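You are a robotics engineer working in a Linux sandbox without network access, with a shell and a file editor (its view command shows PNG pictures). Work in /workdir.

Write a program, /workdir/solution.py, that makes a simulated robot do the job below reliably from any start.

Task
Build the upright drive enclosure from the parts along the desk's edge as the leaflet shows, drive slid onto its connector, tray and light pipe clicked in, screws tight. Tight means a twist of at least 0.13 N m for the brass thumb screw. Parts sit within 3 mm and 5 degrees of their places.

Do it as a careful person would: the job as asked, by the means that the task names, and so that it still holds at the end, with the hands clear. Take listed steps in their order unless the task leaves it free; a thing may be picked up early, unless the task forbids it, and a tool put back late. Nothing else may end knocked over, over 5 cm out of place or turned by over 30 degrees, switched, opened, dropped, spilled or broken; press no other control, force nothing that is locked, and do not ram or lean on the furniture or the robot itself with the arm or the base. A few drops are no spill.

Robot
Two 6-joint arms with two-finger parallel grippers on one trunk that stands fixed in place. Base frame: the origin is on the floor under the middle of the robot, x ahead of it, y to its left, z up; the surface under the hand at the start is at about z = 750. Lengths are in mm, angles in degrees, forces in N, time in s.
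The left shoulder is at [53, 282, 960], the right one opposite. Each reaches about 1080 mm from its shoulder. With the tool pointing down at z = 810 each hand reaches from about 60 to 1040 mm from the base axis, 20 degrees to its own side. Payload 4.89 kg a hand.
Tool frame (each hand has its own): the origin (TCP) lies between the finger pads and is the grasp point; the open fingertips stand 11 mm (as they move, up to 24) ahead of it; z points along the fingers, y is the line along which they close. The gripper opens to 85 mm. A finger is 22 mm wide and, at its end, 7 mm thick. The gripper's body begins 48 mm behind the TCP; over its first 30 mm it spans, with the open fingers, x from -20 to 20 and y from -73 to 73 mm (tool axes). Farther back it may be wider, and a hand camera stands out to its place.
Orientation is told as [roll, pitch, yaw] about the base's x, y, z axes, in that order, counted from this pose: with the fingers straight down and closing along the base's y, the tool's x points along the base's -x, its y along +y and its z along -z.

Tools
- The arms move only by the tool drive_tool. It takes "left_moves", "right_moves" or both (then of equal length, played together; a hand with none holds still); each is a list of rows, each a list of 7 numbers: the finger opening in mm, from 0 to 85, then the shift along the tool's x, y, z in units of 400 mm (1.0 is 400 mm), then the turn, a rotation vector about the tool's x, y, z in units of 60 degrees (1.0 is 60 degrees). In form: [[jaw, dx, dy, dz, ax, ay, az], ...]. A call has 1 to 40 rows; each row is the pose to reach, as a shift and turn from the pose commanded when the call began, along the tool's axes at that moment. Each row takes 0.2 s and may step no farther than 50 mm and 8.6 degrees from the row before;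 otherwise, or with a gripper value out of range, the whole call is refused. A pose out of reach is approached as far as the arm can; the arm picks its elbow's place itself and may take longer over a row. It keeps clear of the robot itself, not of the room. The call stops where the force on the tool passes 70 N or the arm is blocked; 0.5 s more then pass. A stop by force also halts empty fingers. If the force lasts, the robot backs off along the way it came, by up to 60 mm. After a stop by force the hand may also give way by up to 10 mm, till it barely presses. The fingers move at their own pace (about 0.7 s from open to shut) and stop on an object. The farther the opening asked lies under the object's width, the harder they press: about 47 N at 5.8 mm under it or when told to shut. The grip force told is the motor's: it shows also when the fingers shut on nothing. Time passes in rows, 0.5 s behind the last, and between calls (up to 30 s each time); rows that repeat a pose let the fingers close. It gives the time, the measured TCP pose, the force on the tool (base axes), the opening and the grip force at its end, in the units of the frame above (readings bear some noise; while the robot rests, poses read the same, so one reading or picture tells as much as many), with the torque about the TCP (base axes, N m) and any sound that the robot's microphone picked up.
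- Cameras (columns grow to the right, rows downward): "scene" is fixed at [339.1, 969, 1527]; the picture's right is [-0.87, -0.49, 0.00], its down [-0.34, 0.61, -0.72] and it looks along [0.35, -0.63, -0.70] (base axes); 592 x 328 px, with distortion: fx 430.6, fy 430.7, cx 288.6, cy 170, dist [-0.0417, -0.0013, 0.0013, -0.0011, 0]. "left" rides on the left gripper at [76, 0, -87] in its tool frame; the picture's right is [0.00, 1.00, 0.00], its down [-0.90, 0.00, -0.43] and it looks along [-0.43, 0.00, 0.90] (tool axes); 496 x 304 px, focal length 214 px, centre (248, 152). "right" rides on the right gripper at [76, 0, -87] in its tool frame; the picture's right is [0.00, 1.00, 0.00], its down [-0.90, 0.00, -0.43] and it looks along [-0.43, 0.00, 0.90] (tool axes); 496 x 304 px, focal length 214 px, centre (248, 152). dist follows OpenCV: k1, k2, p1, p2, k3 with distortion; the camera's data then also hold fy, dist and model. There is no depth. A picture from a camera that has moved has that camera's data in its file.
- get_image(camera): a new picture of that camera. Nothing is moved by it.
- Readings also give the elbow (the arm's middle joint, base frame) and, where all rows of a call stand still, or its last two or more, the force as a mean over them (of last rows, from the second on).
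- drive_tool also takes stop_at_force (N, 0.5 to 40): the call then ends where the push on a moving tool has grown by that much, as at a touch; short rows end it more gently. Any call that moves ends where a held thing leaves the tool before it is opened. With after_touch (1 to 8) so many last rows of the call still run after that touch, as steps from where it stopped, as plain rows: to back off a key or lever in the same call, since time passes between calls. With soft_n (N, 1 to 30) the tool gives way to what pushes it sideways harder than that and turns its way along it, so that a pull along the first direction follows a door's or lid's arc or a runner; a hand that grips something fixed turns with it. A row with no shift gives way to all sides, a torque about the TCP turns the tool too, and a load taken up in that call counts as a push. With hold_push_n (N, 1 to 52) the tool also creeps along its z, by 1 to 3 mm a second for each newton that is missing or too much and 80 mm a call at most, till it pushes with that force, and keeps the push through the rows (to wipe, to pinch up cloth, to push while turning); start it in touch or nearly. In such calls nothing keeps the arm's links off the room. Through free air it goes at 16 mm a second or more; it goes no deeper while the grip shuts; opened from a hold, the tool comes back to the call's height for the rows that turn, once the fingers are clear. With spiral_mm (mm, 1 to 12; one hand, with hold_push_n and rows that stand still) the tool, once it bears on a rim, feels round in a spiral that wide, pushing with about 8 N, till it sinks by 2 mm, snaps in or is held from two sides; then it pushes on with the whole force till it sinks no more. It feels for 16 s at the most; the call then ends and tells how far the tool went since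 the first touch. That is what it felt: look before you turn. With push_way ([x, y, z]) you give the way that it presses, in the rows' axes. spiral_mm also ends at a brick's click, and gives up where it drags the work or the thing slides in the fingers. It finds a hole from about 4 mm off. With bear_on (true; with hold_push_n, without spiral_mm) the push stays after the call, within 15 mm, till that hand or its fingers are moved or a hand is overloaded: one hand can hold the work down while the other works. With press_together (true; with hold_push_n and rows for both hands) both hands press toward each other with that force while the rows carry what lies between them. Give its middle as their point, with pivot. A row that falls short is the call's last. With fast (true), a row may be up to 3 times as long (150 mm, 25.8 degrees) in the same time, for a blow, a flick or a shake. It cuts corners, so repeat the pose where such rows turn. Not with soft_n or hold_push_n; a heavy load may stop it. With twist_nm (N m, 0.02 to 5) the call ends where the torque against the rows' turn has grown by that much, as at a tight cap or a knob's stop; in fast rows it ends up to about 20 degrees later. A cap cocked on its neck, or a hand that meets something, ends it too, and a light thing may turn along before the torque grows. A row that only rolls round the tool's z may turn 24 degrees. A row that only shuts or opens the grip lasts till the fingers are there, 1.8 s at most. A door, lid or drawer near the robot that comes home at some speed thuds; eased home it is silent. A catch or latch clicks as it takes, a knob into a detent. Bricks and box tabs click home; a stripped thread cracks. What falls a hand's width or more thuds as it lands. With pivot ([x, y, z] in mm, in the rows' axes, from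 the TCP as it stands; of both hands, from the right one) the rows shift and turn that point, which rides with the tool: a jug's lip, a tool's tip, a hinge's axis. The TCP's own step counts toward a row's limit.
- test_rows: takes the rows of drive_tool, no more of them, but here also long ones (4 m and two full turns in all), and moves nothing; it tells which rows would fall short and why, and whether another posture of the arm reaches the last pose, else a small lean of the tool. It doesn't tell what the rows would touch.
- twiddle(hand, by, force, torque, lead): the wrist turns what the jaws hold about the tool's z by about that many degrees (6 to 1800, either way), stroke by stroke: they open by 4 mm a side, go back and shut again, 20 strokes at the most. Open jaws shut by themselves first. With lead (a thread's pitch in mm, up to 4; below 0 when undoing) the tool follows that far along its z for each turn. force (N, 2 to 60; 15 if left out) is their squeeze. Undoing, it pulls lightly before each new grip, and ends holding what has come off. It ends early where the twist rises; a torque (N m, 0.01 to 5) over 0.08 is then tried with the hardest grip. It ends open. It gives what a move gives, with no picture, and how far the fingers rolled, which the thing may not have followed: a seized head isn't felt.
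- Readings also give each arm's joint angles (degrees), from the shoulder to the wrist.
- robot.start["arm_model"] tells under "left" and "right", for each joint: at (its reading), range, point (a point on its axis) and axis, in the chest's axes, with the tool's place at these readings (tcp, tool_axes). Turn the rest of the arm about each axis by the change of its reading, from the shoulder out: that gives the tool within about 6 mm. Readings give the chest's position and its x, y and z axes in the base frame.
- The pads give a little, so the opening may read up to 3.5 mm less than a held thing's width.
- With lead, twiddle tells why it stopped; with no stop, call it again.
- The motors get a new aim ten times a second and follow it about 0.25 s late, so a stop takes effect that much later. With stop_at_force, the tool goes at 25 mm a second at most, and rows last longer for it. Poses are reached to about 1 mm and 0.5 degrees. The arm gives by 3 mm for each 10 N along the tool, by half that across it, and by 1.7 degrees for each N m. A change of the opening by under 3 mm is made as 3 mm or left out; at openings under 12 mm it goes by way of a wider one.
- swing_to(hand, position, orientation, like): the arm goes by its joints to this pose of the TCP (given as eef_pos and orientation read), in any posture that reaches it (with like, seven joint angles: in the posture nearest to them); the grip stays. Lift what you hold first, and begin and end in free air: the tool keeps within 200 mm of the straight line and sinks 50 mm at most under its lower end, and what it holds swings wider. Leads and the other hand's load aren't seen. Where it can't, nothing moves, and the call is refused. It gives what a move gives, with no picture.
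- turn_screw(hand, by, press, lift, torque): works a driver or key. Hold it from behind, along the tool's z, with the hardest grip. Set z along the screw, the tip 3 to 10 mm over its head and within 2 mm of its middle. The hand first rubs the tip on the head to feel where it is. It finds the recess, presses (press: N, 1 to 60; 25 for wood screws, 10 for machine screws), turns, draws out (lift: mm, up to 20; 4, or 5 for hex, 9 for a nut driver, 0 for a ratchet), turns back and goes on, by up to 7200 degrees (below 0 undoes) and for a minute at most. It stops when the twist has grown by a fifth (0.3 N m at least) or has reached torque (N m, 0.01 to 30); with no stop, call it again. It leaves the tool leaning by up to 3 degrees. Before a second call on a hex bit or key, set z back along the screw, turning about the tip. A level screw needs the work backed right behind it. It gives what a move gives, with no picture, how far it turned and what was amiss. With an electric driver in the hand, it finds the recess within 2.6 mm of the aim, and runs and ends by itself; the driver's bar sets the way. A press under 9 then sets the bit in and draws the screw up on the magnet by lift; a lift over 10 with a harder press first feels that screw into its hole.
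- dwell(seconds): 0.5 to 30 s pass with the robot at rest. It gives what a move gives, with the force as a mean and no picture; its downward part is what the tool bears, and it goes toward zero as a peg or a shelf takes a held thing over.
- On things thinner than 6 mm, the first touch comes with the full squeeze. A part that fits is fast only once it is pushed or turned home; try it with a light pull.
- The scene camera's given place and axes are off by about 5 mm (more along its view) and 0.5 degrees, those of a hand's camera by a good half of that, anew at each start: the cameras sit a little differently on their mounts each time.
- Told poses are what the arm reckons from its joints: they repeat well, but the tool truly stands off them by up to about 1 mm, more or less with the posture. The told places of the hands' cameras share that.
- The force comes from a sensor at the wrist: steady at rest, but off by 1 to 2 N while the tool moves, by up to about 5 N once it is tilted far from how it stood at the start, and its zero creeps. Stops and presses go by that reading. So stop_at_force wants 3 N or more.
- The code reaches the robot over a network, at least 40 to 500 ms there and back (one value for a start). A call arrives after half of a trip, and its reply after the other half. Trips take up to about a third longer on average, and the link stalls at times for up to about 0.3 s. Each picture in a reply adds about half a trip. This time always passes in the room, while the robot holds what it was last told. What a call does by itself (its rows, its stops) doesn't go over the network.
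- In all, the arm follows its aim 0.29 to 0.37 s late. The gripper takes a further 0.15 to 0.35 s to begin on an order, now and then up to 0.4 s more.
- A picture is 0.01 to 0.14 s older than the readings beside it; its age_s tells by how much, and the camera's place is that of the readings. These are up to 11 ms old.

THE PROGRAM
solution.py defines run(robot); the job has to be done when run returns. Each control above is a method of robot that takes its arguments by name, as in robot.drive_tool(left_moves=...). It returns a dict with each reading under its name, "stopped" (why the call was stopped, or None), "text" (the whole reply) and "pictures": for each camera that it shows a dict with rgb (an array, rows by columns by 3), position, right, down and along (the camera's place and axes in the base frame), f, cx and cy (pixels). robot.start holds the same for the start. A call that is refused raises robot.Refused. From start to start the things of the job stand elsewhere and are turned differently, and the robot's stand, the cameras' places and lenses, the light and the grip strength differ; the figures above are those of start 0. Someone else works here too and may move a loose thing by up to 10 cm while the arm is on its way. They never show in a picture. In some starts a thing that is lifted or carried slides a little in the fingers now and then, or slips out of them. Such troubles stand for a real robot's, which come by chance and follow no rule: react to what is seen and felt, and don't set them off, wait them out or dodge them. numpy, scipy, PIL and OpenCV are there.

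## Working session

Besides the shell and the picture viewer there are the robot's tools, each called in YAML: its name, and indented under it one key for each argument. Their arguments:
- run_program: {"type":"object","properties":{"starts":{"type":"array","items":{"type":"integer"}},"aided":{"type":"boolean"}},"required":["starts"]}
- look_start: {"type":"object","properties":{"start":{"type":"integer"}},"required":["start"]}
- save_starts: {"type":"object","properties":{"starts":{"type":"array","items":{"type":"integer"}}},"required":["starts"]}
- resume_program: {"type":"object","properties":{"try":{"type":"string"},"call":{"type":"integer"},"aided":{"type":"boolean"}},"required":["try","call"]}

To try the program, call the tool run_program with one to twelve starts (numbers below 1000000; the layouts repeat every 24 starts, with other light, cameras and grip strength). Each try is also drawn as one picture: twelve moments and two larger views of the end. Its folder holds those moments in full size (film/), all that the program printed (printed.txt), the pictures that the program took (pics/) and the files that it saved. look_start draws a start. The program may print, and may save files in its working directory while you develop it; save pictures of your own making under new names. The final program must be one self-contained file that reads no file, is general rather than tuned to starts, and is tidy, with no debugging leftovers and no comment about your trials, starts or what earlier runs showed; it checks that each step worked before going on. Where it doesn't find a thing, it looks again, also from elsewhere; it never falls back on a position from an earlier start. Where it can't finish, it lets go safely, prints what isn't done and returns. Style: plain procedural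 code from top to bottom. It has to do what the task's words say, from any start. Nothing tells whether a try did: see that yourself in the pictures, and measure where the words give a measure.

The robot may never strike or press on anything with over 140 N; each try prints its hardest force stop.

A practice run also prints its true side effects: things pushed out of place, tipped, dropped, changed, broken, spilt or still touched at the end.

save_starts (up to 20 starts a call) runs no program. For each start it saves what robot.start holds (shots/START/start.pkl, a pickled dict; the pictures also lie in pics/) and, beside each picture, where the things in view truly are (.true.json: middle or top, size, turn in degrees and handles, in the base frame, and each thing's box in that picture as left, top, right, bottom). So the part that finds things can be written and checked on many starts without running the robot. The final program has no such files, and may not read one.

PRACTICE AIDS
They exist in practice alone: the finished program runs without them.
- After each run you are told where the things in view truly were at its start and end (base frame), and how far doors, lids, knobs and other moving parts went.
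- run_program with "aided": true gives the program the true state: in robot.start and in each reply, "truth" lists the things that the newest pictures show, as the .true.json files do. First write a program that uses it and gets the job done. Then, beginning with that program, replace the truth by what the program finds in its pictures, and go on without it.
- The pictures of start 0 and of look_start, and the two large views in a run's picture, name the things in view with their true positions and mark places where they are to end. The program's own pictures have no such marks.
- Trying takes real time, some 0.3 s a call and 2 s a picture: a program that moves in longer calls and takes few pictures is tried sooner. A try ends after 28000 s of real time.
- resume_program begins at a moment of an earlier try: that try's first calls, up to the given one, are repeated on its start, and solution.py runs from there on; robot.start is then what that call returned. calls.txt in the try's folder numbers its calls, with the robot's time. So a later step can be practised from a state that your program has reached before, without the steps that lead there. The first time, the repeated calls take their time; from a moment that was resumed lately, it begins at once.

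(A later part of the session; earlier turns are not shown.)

View /workdir/v/b.png

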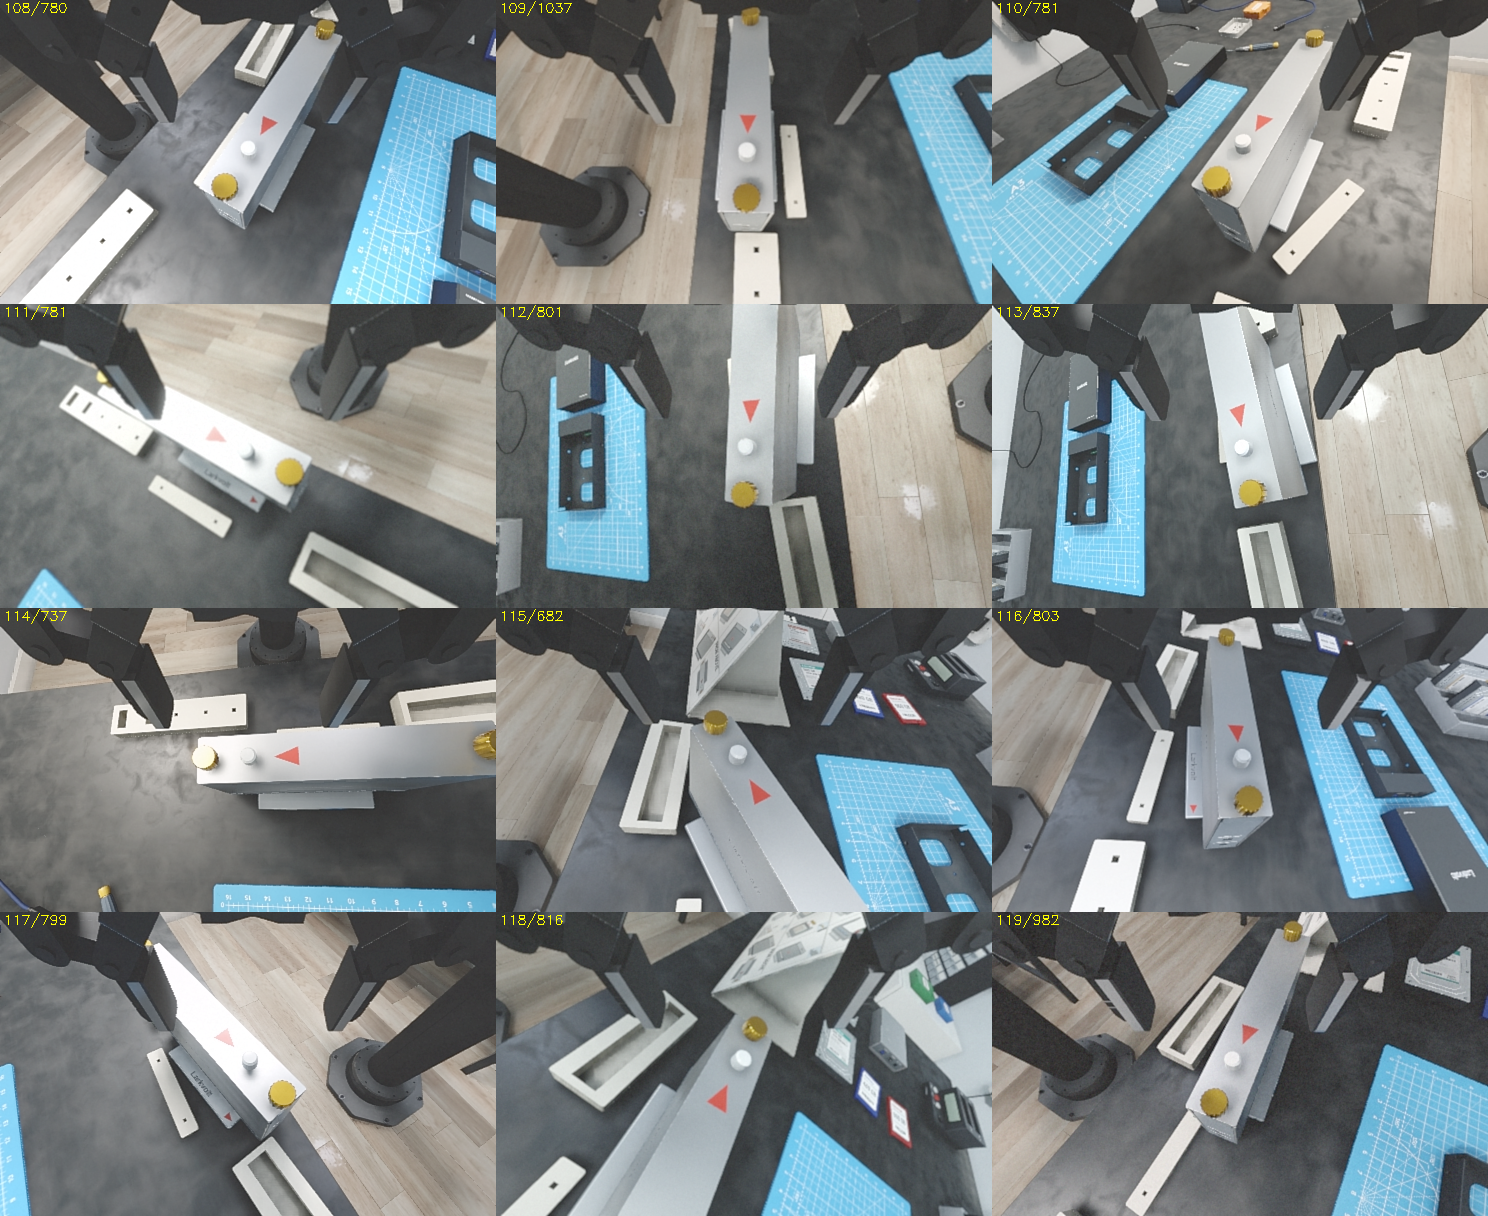

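```bash
cd /workdir; sed -n 1,520p solution.py
```

```text
"""Builds the upright drive enclosure with two arms, guided by the hand cameras.

Lengths are in mm, angles in degrees and forces in N. A pose is a 4 x 4 matrix,
a shape is a union of convex solids, and a body is a pair of shape and pose.
"""
import contextlib
import functools
import itertools
from types import SimpleNamespace

import cv2
import numpy as np
from numpy.linalg import inv, norm
from scipy.optimize import least_squares
from scipy.spatial import ConvexHull, cKDTree
from scipy.spatial.transform import Rotation


# ---------------------------------------------------------------- geometry

def shift(x=0, y=0, z=0):
    pose = np.eye(4)
    pose[:3, 3] = x, y, z
    return pose


def turn(x=0, y=0, z=0):
    """The pose that turns by this rotation vector."""
    pose = np.eye(4)
    pose[:3, :3] = cv2.Rodrigues(np.radians([x, y, z], dtype=float))[0]
    return pose


def turn_of(pose):
    return Rotation.from_matrix(pose[:3, :3]).as_rotvec(degrees=True)


def nudge(step):
    """The pose made of a shift and a rotation vector, given as six numbers."""
    return shift(*step[:3]) @ turn(*step[3:])


def step_of(pose):
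    return np.r_[pose[:3, 3], turn_of(pose)]


def carry(pose, points):
    return points @ pose[:3, :3].T + pose[:3, 3]


def moved(bodies, motion):
    return [(shape, motion @ pose) for shape, pose in bodies]


def unit(vectors):
    return vectors / (norm(vectors, axis=-1, keepdims=True) + 1e-9)


def box(xs, ys, zs):
    """The corners of a box; a single number stands for a width about zero."""
    spans = [span if np.ndim(span) else (-span / 2, span / 2) for span in (xs, ys, zs)]
    return np.array(list(itertools.product(*spans)), float)


def ring(diameter, z, x=0, y=0, sides=16):
    angles = np.arange(sides) * 2 * np.pi / sides
    return np.c_[x + diameter / 2 * np.cos(angles), y + diameter / 2 * np.sin(angles), np.full(sides, z)]


def rod(diameter, zs, x=0, y=0, sides=16):
    return np.vstack([ring(diameter, z, x, y, sides) for z in zs])


def both_sides(*solids):
    return [corners * (1, side, 1) for corners in solids for side in (1, -1)]


def make_shape(*solids, marks=(), spacing=2.5, most=999, colour=(185, 185, 185)):
    """The faces of convex solids, and points along their edges and along loops drawn on them."""
    planes, edges = [], []
    for corners in solids:
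        hull = ConvexHull(corners)
        planes.append(np.unique(hull.equations.round(5) + 0.0, axis=0))
        for face, corner in np.ndindex(hull.neighbors.shape):
            other = hull.neighbors[face, corner]
            normals = hull.equations[[face, other], :3]
            if face < other and normals[0] @ normals[1] < 0.999:
                edges.append([*corners[np.delete(hull.simplices[face], corner)], *normals])
    for loop in marks:
        normal = unit(np.cross(loop[1] - loop[0], loop[2] - loop[1]))
        edges += [[a, b, normal, normal] for a, b in zip(loop, np.roll(loop, -1, axis=0))]
    edges = np.array(edges)
    counts = np.ceil(norm(edges[:, 1] - edges[:, 0], axis=1) / spacing).astype(int).clip(max=most)
    share = np.concatenate([(np.arange(count) + 0.5) / count for count in counts])[:, None]
    start, end, first, second = np.repeat(edges, counts, axis=0).transpose(1, 0, 2)
    corners = np.vstack(solids)
    middle = (corners.min(axis=0) + corners.max(axis=0)) / 2
    shape = SimpleNamespace(solids=solids, corners=corners, middle=middle, planes=np.vstack(planes),
                            radius=norm(corners - middle, axis=1).max(), colour=np.float32(colour),
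                            firsts=np.cumsum([0] + [len(faces) for faces in planes[:-1]]))
    points = start + share * (end - start)
    bend = (first * second).sum(axis=1)
    across, left, right = (distance(shape, points + 0.1 * way) > 0
                           for way in (first + second, first - second, second - first))
    real = across & ((bend > 0.999) | (left & right))
    shape.points, shape.along = points[real], unit(end - start)[real]
    shape.normals = np.stack([first, second])[:, real]
    shape.rounded = ((bend > 0.85) & (bend < 0.999))[real]
    return shape


def distance(shape, points):
    """How far points, in the shape's own frame, lie outside it at least."""
    heights = shape.planes[:, :3] @ points.T + shape.planes[:, 3:]
    return np.maximum.reduceat(heights, shape.firsts).min(axis=0)


def gap(bodies, others, enough=12):
    """The least distance between two groups of bodies, told up to `enough`."""
    least = enough
    for one, other in itertools.product(bodies, others):
        (a, a_pose), (b, b_pose) = one, other
        if norm(carry(a_pose, a.middle) - carry(b_pose, b.middle)) > a.radius + b.radius + least:
            continue
        for (a, a_pose), (b, b_pose) in (one, other), (other, one):
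            points = carry(inv(b_pose) @ a_pose, a.points)
            near = (abs(points - b.middle) < b.corners.max(axis=0) - b.middle + enough).all(axis=1)
            if near.any():
                least = min(least, distance(b, points[near]).min())
    return least


def screened(body, eye, points, margin):
    """Which points the body, grown by the margin, hides from the eye."""
    shape, pose = body
    planes = shape.planes @ inv(pose)
    near = (planes[:, :3] @ eye + planes[:, 3] - margin)[:, None]
    far = planes[:, :3] @ points.T + planes[:, 3:] - margin
    crossing = near / (near - far + 1e-9)
    enter = np.where(near > 0, np.where(far > 0, 2, crossing), 0)
    leave = np.where((near <= 0) & (far > 0), crossing, 1)
    return (np.maximum.reduceat(enter, shape.firsts) < np.minimum.reduceat(leave, shape.firsts)).any(axis=0)


# ---------------------------------------------------------------- the parts

# Each part's frame is parallel to the tray's once it is fitted: x toward the thick post, z up.
DESK = 750
PEGS, POCKETS, SCREW_HOLES, PIPE_HOLE = (-36, 15), (-62, -10, 40), (-104, 104), 68
ARROWS = {'stand': np.array([(59, -36.5, 10), (69.5, -32, 10), (59, -27.5, 10)]),
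          'sleeve': np.array([(28, -7.5, 120), (47, 0, 120), (28, 7.5, 120)])}
SCREW_HEAD = make_shape(np.vstack([ring(18.3, 12, sides=24), ring(19.5, 0, sides=24)]))
SHAPES = {
    'stand': make_shape(box(148.6, 82.6, (0, 9.5)),
                        *(np.vstack([rod(9, (9.5, 14.5), x), ring(6, 17, x)]) for x in PEGS), marks=[ARROWS['stand']]),
    'tray': make_shape(
        box(226, 41, (0, 7.5)), box((-113, -95), 34.4, (7.5, 112.5)), box((79, 113), 34.4, (7.5, 112.5)),
        box((-113, -95), 32.6, (112.5, 126)), box((79, 113), 32.6, (112.5, 126)),
        *both_sides(np.vstack([box((-95, 64), (13.8, 17.2), (7.5, 24.5)), box((-95, 64), (16.9, 17.2), (7.5, 26.7))]),
                    box((64, 79), (15.6, 17.2), (7.5, 28))),
        marks=[*(ring(5, 126, x) for x in SCREW_HOLES), *(ring(9.7, 7.5, x) for x in PEGS),
               *(box(25.3, 25.3, (7.5, 7.5))[[0, 4, 6, 2]] + (x, 0, 0) for x in POCKETS)]),
    'pad': make_shape(box(24, 24, (0, 10)), spacing=1.5, colour=(95, 170, 220)),
    'board': make_shape(box(13, 30, (0, 96)), box((-14, -6.5), (7.2, 11.1), (16, 58.5)), colour=(110, 180, 135),
                        marks=[box((-6.5, -6.5), 28, (2, 94))[[0, 1, 3, 2]],
                               *(box(12, (15, 15), (29, 90))[[0, 1, 5, 4]] * (way, way, 1) for way in (1, -1))]),
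    'drive': make_shape(np.vstack([box((-70.7, 73.5), (-10.4, 12.9), (0, 101.6)), box(147, (-10.4, 12.9), (5, 96.6))]),
                        box(138, (-13, -10.4), (4, 97.6)), marks=[ring(3.1, 101.6, x, 6.6) for x in (-56.5, 3.5, 45)]),
    'wedge': make_shape(box(10.9, 24, (0, 104)), colour=(240, 190, 130)),
    'rail': make_shape(box(124, 12, (0, 10)), rod(3, (-4, 0), -50.8), rod(3, (-4, 0), 50.8), colour=(236, 212, 90)),
    'sleeve': make_shape(box(226, 40.5, (118, 120)), *both_sides(box(226, (18.2, 20.25), (0, 118))),
                         marks=[ARROWS['sleeve'], ring(6.3, 120, PIPE_HOLE),
                                *(ring(5.7, 120, x) for x in SCREW_HOLES)]),
    'screw': make_shape(SCREW_HEAD.corners, rod(4.5, (-11, 0)), spacing=1.5, colour=(205, 175, 65)),
    'pipe': make_shape(np.vstack([rod(13, (0, 9.2)), ring(9.5, 11)]), np.vstack([rod(6, (-12.6, 0)), ring(3.8, -15)]),
                       spacing=1.2),
    'rail holder': make_shape(box(140, 24, (0, 10))),
    'parts holder': make_shape(box(220, 50, (0, 20))),
    'drive holder': make_shape(*both_sides(box(164, (15, 30), (0, 22))), box((-82, -75), 30, (0, 22)),
                               box((75, 82), 30, (0, 22))),
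    'leaflet': make_shape(np.vstack([box(420, 193, (0, 3)), box(420, (57, 57), (265, 265))]), spacing=6),
}


# ---------------------------------------------------------------- the robot's shape

SIDES = {'left': 1, 'right': -1}
DOWN = turn(y=180)
CAMERA = shift(76, 0, -87) @ turn(y=-25.5) @ turn(z=90)
PALM = make_shape(rod(79, (-142, -78), sides=12), rod(92, (-200, -142), sides=8),
                  box((-54, -30), 34, (-135, -83)), box((30, 95), 40, (-150, -105)),
                  carry(CAMERA, box(46, 46, (-30, 2))), spacing=8)
FINGER_SIDES = make_shape(*both_sides(np.vstack([box((11.4, 11.4), (43.75, 49), (-26.5, 7.3)), (5, 51, -2)])),
                          spacing=0.4, most=20)
WRIST = make_shape(rod(116, (-60, 62), sides=8), spacing=12)
FOREARM = make_shape(rod(116, (-55, 447), sides=8), spacing=20)


def fingertip(opening):
    """How far the fingertips stand ahead of the TCP."""
    return np.sqrt(57.5 ** 2 - (opening / 2 - 5.6) ** 2) - 33


@functools.lru_cache(maxsize=None)
def fingers(opening):
    y, z = opening / 2, fingertip(opening)
    back = [(y + 8, z - 6), (y + 13, z - 17), (y + 15, z - 38), (y + 8, z - 38)]
    links = [(y + 1, z - 38), (y + 15, z - 38), (y + 31, z - 47), (63 + y / 7, -64 - y / 2), (63, -92), (5, -80)]
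    return make_shape(*both_sides(box(22, (y, y + 8), (z - 38, z)),
                                  np.array([(x, *corner) for x in (-8, 8) for corner in back]),
                                  np.array([(x, *corner) for x in (-20, 20) for corner in links])),
                      box(64, 62, (-90, -71)), spacing=4)


def hand_bodies(tool, opening):
    return [(fingers(round(opening)), tool), (PALM, tool)]


# ---------------------------------------------------------------- fitting shapes to pictures

LIGHT = ((np.arange(256) / 64) ** 2.2).astype(np.float32)


def project(view, points):
    """Pixels and depths of points of the base frame."""
    local = carry(inv(view.pose), points)
    return view.f * local[..., :2] / np.maximum(local[..., 2:], 1) + view.centre, local[..., 2]


def colours_at(image, pixels):
    return cv2.remap(image, pixels.astype(np.float32), None, cv2.INTER_CUBIC, borderMode=cv2.BORDER_REPLICATE)


def in_sight(view, points, screens=()):
    """Which points lie within the picture, with neither the fingers nor the screens before them."""
    pixels, depth = project(view, points)
    seen = (depth > 25) & (abs(pixels - view.centre) < view.centre - 3).all(axis=1)
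    for body in *view.hand, *screens:
        if seen.any():
            seen[seen] = ~screened(body, view.pose[:3, 3], points[seen], 0.8)
    return seen


def make_view(rgb, hand, mount, width, f, centre):
    """A picture, with the poses of the hand and its camera, and the pixels that the fingers leave clear."""
    view = SimpleNamespace(rgb=rgb, tool=hand, pose=hand @ mount, f=f, centre=centre, hand=hand_bodies(hand, width)[:1])
    rows, columns = np.mgrid[2:rgb.shape[0]:4, 2:rgb.shape[1]:4]
    rays = np.dstack([columns - centre[0], rows - centre[1], 0 * rows + f]).reshape(-1, 3)
    clear = ~screened(view.hand[0], view.pose[:3, 3], carry(view.pose, rays), 1).reshape(rows.shape)
    view.clear = cv2.resize(clear.astype(np.uint8), rgb.shape[1::-1])
    return view


def visible_edges(bodies, view, screens=()):
    """Points on the edges in sight, the edges' directions, and which of them border a face that is lit from above."""
    eye, edges = view.pose[:3, 3], []
    for shape, pose in bodies:
        points = carry(pose, shape.points)
        facing = (shape.normals * (carry(inv(pose), eye) - shape.points)).sum(axis=2) > 0
        seen = np.where(shape.rounded, facing[0] != facing[1], facing[0] | facing[1])
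        for body in bodies:
            seen[seen] = ~screened(body, eye, points[seen], -0.05)
        seen[seen] = in_sight(view, points[seen], screens)
        lit = (facing & (shape.normals @ pose[2, :3] > 0.6)).any(axis=0)
        edges.append((points[seen], shape.along[seen] @ pose[:3, :3].T, lit[seen]))
    return [np.concatenate(column) for column in zip(*edges)]


def edges_across(view, pixels, tangents, normals, reach):
    """Offsets and weights of the picture's edges that cross the normals within `reach` pixels."""
    offsets = np.arange(-reach - 1.5, reach + 1.6, 0.5)
    lines, image = pixels[:, None] + offsets[:, None] * normals[:, None], LIGHT[view.rgb]
    strips = np.array([colours_at(image, lines + aside * tangents[:, None]) for aside in (-1.2, 0, 1.2)])
    profile = strips.mean(axis=0)
    rise = norm(profile[:, 3:] - profile[:, :-3], axis=2)
    before, here, after = rise[:, :-2], rise[:, 1:-1], rise[:, 2:]
    skew = norm(strips[2] - strips[0], axis=2)[:, 2:-3]
    level = (abs(profile[:, 4:-1] + profile[:, 1:-4]).mean(axis=2) / 2 + 0.03) ** 0.77
    contrast = np.maximum(0, (here - 0.6 * skew) / level - 0.1) * ((here > before) & (here >= after))
    strongest = cv2.dilate(contrast, np.ones((1, 11)))
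    weights = contrast / (contrast + 0.2) * np.minimum(1, 2.5 * contrast / (strongest + 1e-6)) ** 2
    places = offsets[2:-3] + 0.25 + 0.25 * ((after - before) / (2 * here - before - after + 1e-9)).clip(-1, 1)
    best = np.argsort(-weights, axis=1)[:, :2 + reach // 3]
    return np.take_along_axis(places, best, axis=1), np.take_along_axis(weights, best, axis=1)


def edge_cues(view, points, along, lit, frame, reach):
    """For each expected edge point: how a step in the frame moves it, the edges found near it, and its trust."""
    pixels, _ = project(view, points)
    runs = project(view, points + along)[0] - pixels
    tangents = unit(runs)
    normals = tangents[:, ::-1] * (1, -1)
    slopes = [((project(view, carry(frame @ nudge(step) @ inv(frame), points))[0] - pixels) * normals).sum(axis=1)
              for step in 0.01 * np.eye(6)]
    places, weights = edges_across(view, pixels, tangents, normals, reach)
    near = cKDTree(pixels).query(pixels, 12)[1] % len(pixels)
    apart = ((pixels[near] - pixels[:, None]) * normals[:, None]).sum(axis=2)
    rival = ((abs((tangents[near] * tangents[:, None]).sum(axis=2)) > 0.95)
             & (norm(np.cross(points[near] - points[:, None], along[:, None]), axis=2) > 0.8))
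    merged = (rival & (abs(apart) < 2) & (lit[near] >= lit[:, None])).any(axis=1)
    trust = np.minimum(1, 1.5 * norm(runs, axis=1)) * np.where(merged, 0.05, np.where(lit, 1, 0.5))
    if reach <= 3:
        claimed = abs(places[..., None] - apart[:, None]) + 1 < abs(places[..., None])
        weights = weights * ~(claimed & rival[:, None]).any(axis=2)
    return 100 * np.array(slopes).T, places, weights * trust[:, None], trust


def fit(bodies, views, frame, spread, screens=()):
    """Finds the rigid motion, within about `spread` in the frame's axes, that lays the bodies on the pictures' edges.

    Gives the motion and the share of their edges that the pictures bear out.
    """
    spread = np.array(spread, float)
    total, match = np.zeros(6), 0.0
    depth = min(norm(carry(pose, shape.middle) - view.pose[:3, 3]) for view in views for shape, pose in bodies)
    widest = int(np.clip(2.5 * spread[:3].max() * views[0].f / depth + 3, 4, 18))
    for reach, widths in (widest, (2.5, 2, 1.5, 1, 1, 0.7)), (3, (1.2, 0.8, 0.6)), (3, (0.6, 0.5, 0.5)):
        motion = frame @ nudge(total) @ inv(frame)
        edges = [(view, *visible_edges(moved(bodies, motion), view, screens)) for view in views]
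        cues = [edge_cues(*seen, motion @ frame, reach) for seen in edges if len(seen[1]) >= 8]
        if not cues:
            return np.eye(4), 0.0
        every = 1 + sum(len(cue[0]) for cue in cues) // (500 if reach > 3 else 2000)
        slopes, places, weights, trust = (np.concatenate(column)[::every] for column in zip(*cues))
        steps = np.random.default_rng(0).normal(size=(60 if reach > 3 else 1, 6)) * spread
        steps[0] = 0
        for width in widths:
            misses = places - (steps @ slopes.T)[..., None]
            pulls = weights * np.exp(-0.5 * (misses / width) ** 2)
            miss = np.take_along_axis(misses, pulls.argmax(axis=2)[..., None], axis=2)[..., 0]
            pull = pulls.max(axis=2)
            stiffness = (slopes.T * pull[:, None]) @ slopes + np.diag(spread ** -2)
            force = (pull * miss) @ slopes - (total + steps) / spread ** 2
            steps = steps + np.linalg.solve(stiffness, force[..., None])[..., 0]
        matches = pull.sum(axis=1) / (trust.sum() + 2)
        best = np.argmax(matches - 0.003 * (((total + steps) / spread) ** 2).sum(axis=1))
        total, match = step_of(nudge(total) @ nudge(steps[best])), matches[best]
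    return frame @ nudge(total) @ inv(frame), match


def score_of(result):
    return result[1]


def hunt(bodies, views, frame, spread, screens):
    """Like `fit`, for motions that are too large for it: tries guesses that are scattered round the best one so far."""
    leader = np.eye(4), 0
    for step in [np.zeros(6), *np.random.default_rng(0).normal(0, 0.75, (50, 6)) * spread]:
        guess = leader[0] @ frame @ nudge(step) @ inv(frame)
        motion, match = fit(moved(bodies, guess), views, guess @ frame, np.divide(spread, 3), screens)
        oddity = norm(step_of(inv(frame) @ motion @ guess @ frame) / spread) ** 2
        leader = max(leader, (motion @ guess, match - 0.012 * oddity), key=score_of)
    return leader


def mount_from_fingers(views, mount, offsets):
    """The camera's pose on its hand, shifted until the bright sides of the open fingers are where they are seen."""
    from_hand = [SimpleNamespace(**{**vars(view), 'pose': mount, 'hand': []}) for view in views]
    guesses = [shift(*offset) for offset in itertools.product(offsets, repeat=3)]
    spread = 2, 2, 2, 0.001, 0.001, 0.001
    fits = [(*fit([(FINGER_SIDES, guess)], from_hand, guess, spread), guess) for guess in guesses]
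    motion, _, guess = max(fits, key=score_of)
    return inv(motion @ guess) @ mount


def mount_from_parallax(views, mount):
    """The camera's pose on its hand, turned about the fingers until the rays to features seen twice meet."""
    sift = cv2.SIFT_create(1200, contrastThreshold=0.012, enable_precise_upscale=True)
    features, pairs = [], []
    for view in views:
        keys, codes = sift.detectAndCompute(cv2.cvtColor(view.rgb, cv2.COLOR_RGB2GRAY), cv2.erode(view.clear, disc(6)))
        rays = np.array([[*(key.pt - view.centre) / view.f, 1] for key in keys])
        ways = rays @ view.pose[:3, :3].T
        spots = view.pose[:3, 3] + ways * (DESK - view.pose[2, 3]) / ways[:, 2:]
        features.append(SimpleNamespace(tool=view.tool, rays=rays, codes=codes, spots=spots))
    for a, b in itertools.combinations(features, 2):
        near = norm(a.spots[:, None] - b.spots, axis=2) < 40
        pairs += [(a.rays[match.queryIdx], b.rays[match.trainIdx], inv(a.tool) @ b.tool)
                  for match in cv2.BFMatcher().match(a.codes, b.codes, near.astype(np.uint8)) if match.distance < 230]
    first, second, between = (np.array(column) for column in zip(*pairs))

    def turned(angles):
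        return shift(9, 0, -10) @ turn(*angles) @ shift(-9, 0, 10) @ mount

    def misses(angles):
        relative = inv(turned(angles)) @ between @ turned(angles)
        essential = np.cross(relative[:, :3, 3:], relative[:, :3, :3], axis=1)
        line_a, line_b = np.einsum('nij,nj->ni', essential, second), np.einsum('nij,ni->nj', essential, first)
        return views[0].f * (first * line_a).sum(axis=1) / norm(np.c_[line_a[:, :2], line_b[:, :2]], axis=1)

    guesses = itertools.product(np.arange(-0.9, 1, 0.3), repeat=3)
    guess = min(guesses, key=lambda angles: np.minimum(abs(misses(angles)), 1).sum())
    return turned(guess + least_squares(lambda more: misses(guess + more), np.zeros(3), loss='cauchy', f_scale=0.3).x)


def calibrate(views):
    rough = mount_from_fingers(views, mount_from_fingers(views[::2], CAMERA, (-5, 0, 5)), (-1, 1))
    return mount_from_fingers(views, mount_from_parallax(views, rough), (-1, 1))


# ---------------------------------------------------------------- finding things in pictures

UPRIGHT, FLANKS, ENDS = np.eye(4), (turn(x=90), turn(x=-90)), (turn(y=90), turn(y=-90))
# The ways in which a part can lie on the desk, and how readily each is believed.
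RESTS = {'tray': [(UPRIGHT, 1), (turn(x=91.8), 1), (turn(x=-91.8), 1)],
         'pad': [(UPRIGHT, 1), (turn(y=90), 0.6), (turn(y=28), 0.3), (turn(y=50), 0.3)],
         'board': [(UPRIGHT, 1), *((rest, 0.6) for rest in (FLANKS[0], ENDS[0], turn(x=16) @ ENDS[1]))],
         'drive': [(UPRIGHT, 1), *((rest, 0.6) for rest in FLANKS)],
         'wedge': [(UPRIGHT, 1), (turn(y=90), 0.6), (turn(x=90), 0.6)],
         'rail': [(UPRIGHT, 1), (turn(x=90), 1), (turn(y=90), 0.7), (turn(x=180), 0.6)],
         'sleeve': [(UPRIGHT, 1), *((rest, 0.6) for rest in FLANKS + ENDS)],
         'screw': [(UPRIGHT, 1), (turn(y=90), 1), (turn(y=55), 0.6), (turn(y=180), 0.6)],
         'pipe': [(turn(y=90), 1), (turn(y=180), 0.6)]}
TILTING = 'stand', 'tray', 'board', 'sleeve'
# Spots that tell a part's ends apart, the way they face, the mix of colours in which they stand out, and the levels
# between which that is left open.
TELLTALES = {'stand': (ARROWS['stand'].mean(axis=0, keepdims=True), (0, 0, 1), (1, -1, 0), (20, 50)),
             'sleeve': (ARROWS['sleeve'].mean(axis=0, keepdims=True), (0, 0, 1), (1, -1, 0), (20, 50)),
             'drive': (box(70, (-13, -13), (45, 80)), (0, -1, 0), (1, 1, 1), (325, 400)),
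             'board': (box((-6.5, -6.5), 20, (64, 84)), (-1, 0, 0), (-1, 2, -1), (16, 26))}


def rests_of(kind):
    return RESTS.get(kind, [(UPRIGHT, 1)])


def sway(kind, pose):
    """By how much the tilt of a part that seems to lie so is open."""
    return 6 if kind == 'pad' and abs(pose[2, :3]).max() < 0.97 else 0.1 + (kind in TILTING)


def likeness(rgb, colour):
    """How much pixels look like the colour in any usual light. Grey stands for white and bare metal too."""
    levels = np.log(np.float32(rgb) + 15)
    level = levels @ np.full(3, 1 / 3, np.float32)
    tint = np.einsum('...i,...i', levels, levels) - 3 * level ** 2
    if not np.ptp(colour):
        return np.minimum(1, np.exp(2.2 * (level - 5.3))) * np.exp(-tint / 0.03)
    wanted = np.log(colour + 15)
    wanted -= wanted.mean()
    along = levels @ unit(wanted)
    return (along / norm(wanted)).clip(0, 1) ** 2 * np.exp((along ** 2 - tint) / (0.02 + 0.06 * along ** 2))


def grain(image):
    """For each pixel: how clearly an edge runs through it, as a vector at twice the edge's angle."""
    rises = cv2.Sobel(image, -1, 1, 0) + 1j * cv2.Sobel(image, -1, 0, 1)
    doubled = (np.atleast_3d(rises) ** 2).sum(axis=2)
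    return np.dstack([doubled.real, doubled.imag]) / (abs(doubled)[..., None] + 0.2)


def plan_view(views, colour, area, height, cell, screens=()):
    """For each cell of a level area: how far the views agree that it has the colour, or else on the grain there.

    Screens that are higher or of a like colour are left out.
    """
    plane = np.array([[0, cell, area[0][0]], [cell, 0, area[0][1]], [0, 0, height], [0, 0, 1]])
    size = (np.subtract(area[1], area[0])[::-1] / cell).astype(int)
    solids = [carry(pose, solid) for shape, pose in screens for solid in shape.solids
              if colour is None or carry(pose, solid)[:, 2].max() > height or norm(shape.colour - colour) < 70]
    total = 0
    for view in views:
        clear = view.clear.copy()
        for corners in solids:
            pixels, depth = project(view, corners)
            if depth.max() > 25:
                cv2.fillConvexPoly(clear, cv2.convexHull(pixels.round().astype(np.int32)), 0)
        clear = cv2.erode(clear, None).astype(np.float32)
        lens = np.array([[view.f, 0, view.centre[0], 0], [0, view.f, view.centre[1], 0], [0, 0, 1, 0]])
        warp = functools.partial(cv2.warpPerspective, M=lens @ inv(view.pose) @ plane, dsize=size,
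                                 flags=cv2.INTER_LINEAR | cv2.WARP_INVERSE_MAP)
        if colour is None:
            clear = cv2.erode(warp(clear), disc(2))[..., None]
            total += np.dstack([grain(warp(np.log(np.float32(view.rgb) + 15))) * clear, clear])
        else:
            total += warp(np.dstack([likeness(view.rgb, colour) * clear, clear]))
    total += 0.05 * cv2.GaussianBlur(total, None, 20 / cell)
    return total[..., :-1] / (total[..., -1:] + 1e-4)


def disc(radius):
    return cv2.getStructuringElement(cv2.MORPH_ELLIPSE, (2 * radius + 1,) * 2)


def resting(kind, rest, x=0, y=0, yaw=0, floor=DESK):
    """The pose of a part that lies in that way, with its middle over (x, y)."""
    middle, foot = carry(rest, SHAPES[kind].middle), carry(rest, SHAPES[kind].corners)[:, 2].min()
    return shift(x, y, floor) @ turn(z=yaw) @ shift(-middle[0], -middle[1], -foot) @ rest


def is_dark(kind, pose):
    return kind == 'drive' or kind == 'board' and abs(pose[2, 2]) < 0.5


def outlines(kind, rest, views, area, screens, floor):
    """The poses at which the outline of the part's top fits best, with their scores.

    A top is sought as a patch of its colour; a dark one by its edges, with only a trace of that colour.
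    """
    shape, pose, dark = SHAPES[kind], resting(kind, rest, floor=floor), is_dark(kind, rest)
    cell = 1.5 if shape.radius < 20 else 2 + shape.radius // 100
    top = DESK + 5 if kind == 'leaflet' else carry(pose, shape.solids[0] if dark else shape.corners)[:, 2].max()
    half = int((norm(carry(pose, shape.corners)[:, :2], axis=1).max()) / cell) + 8
    grid = np.mgrid[-half:half + 1, -half:half + 1, 0:7].transpose(1, 2, 3, 0) * (cell, cell, -1.8) + (0, 0, top - 1)
    inside = (distance(shape, carry(inv(pose), grid.reshape(-1, 3))) < cell / 8).reshape(grid.shape[:3]).any(axis=2)
    inside = inside.astype(np.float32)
    around, padded = cv2.dilate(inside, disc(7)) - cv2.dilate(inside, disc(1)), cv2.dilate(inside, disc(3))
    weights = padded / padded.sum() if dark else inside / inside.sum() - 1.25 * around / around.sum()
    template, core = np.dstack([weights, inside]), np.s_[half:-half, half:-half]
    layers = [layer for colour in [shape.colour] + [None] * int(dark) for layer in cv2.split(
        plan_view(views, colour, np.add(area, [[-half * cell], [half * cell]]), top - 1, cell, screens))]
    scores, yaws = np.zeros((2, *layers[0][core].shape))
    quarters = next(turns for turns in (1, 2, 4) if abs(np.rot90(inside, turns) - inside).sum() < 0.02 * inside.sum())
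    for yaw in np.arange(0, 90 * quarters, min(15, 150 / half)):
        rotation = cv2.getRotationMatrix2D((half, half), yaw, 1)
        patch, outline = cv2.split(cv2.warpAffine(template, rotation, inside.shape))
        kernels = [patch, *cv2.split(grain(outline) / norm(grain(outline), axis=2).sum())]
        score, *edges = (cv2.filter2D(layer, -1, kernel)[core] for layer, kernel in zip(layers, kernels))
        if dark:
            score = (score / 0.06).clip(0, 1) * sum(edges)
```

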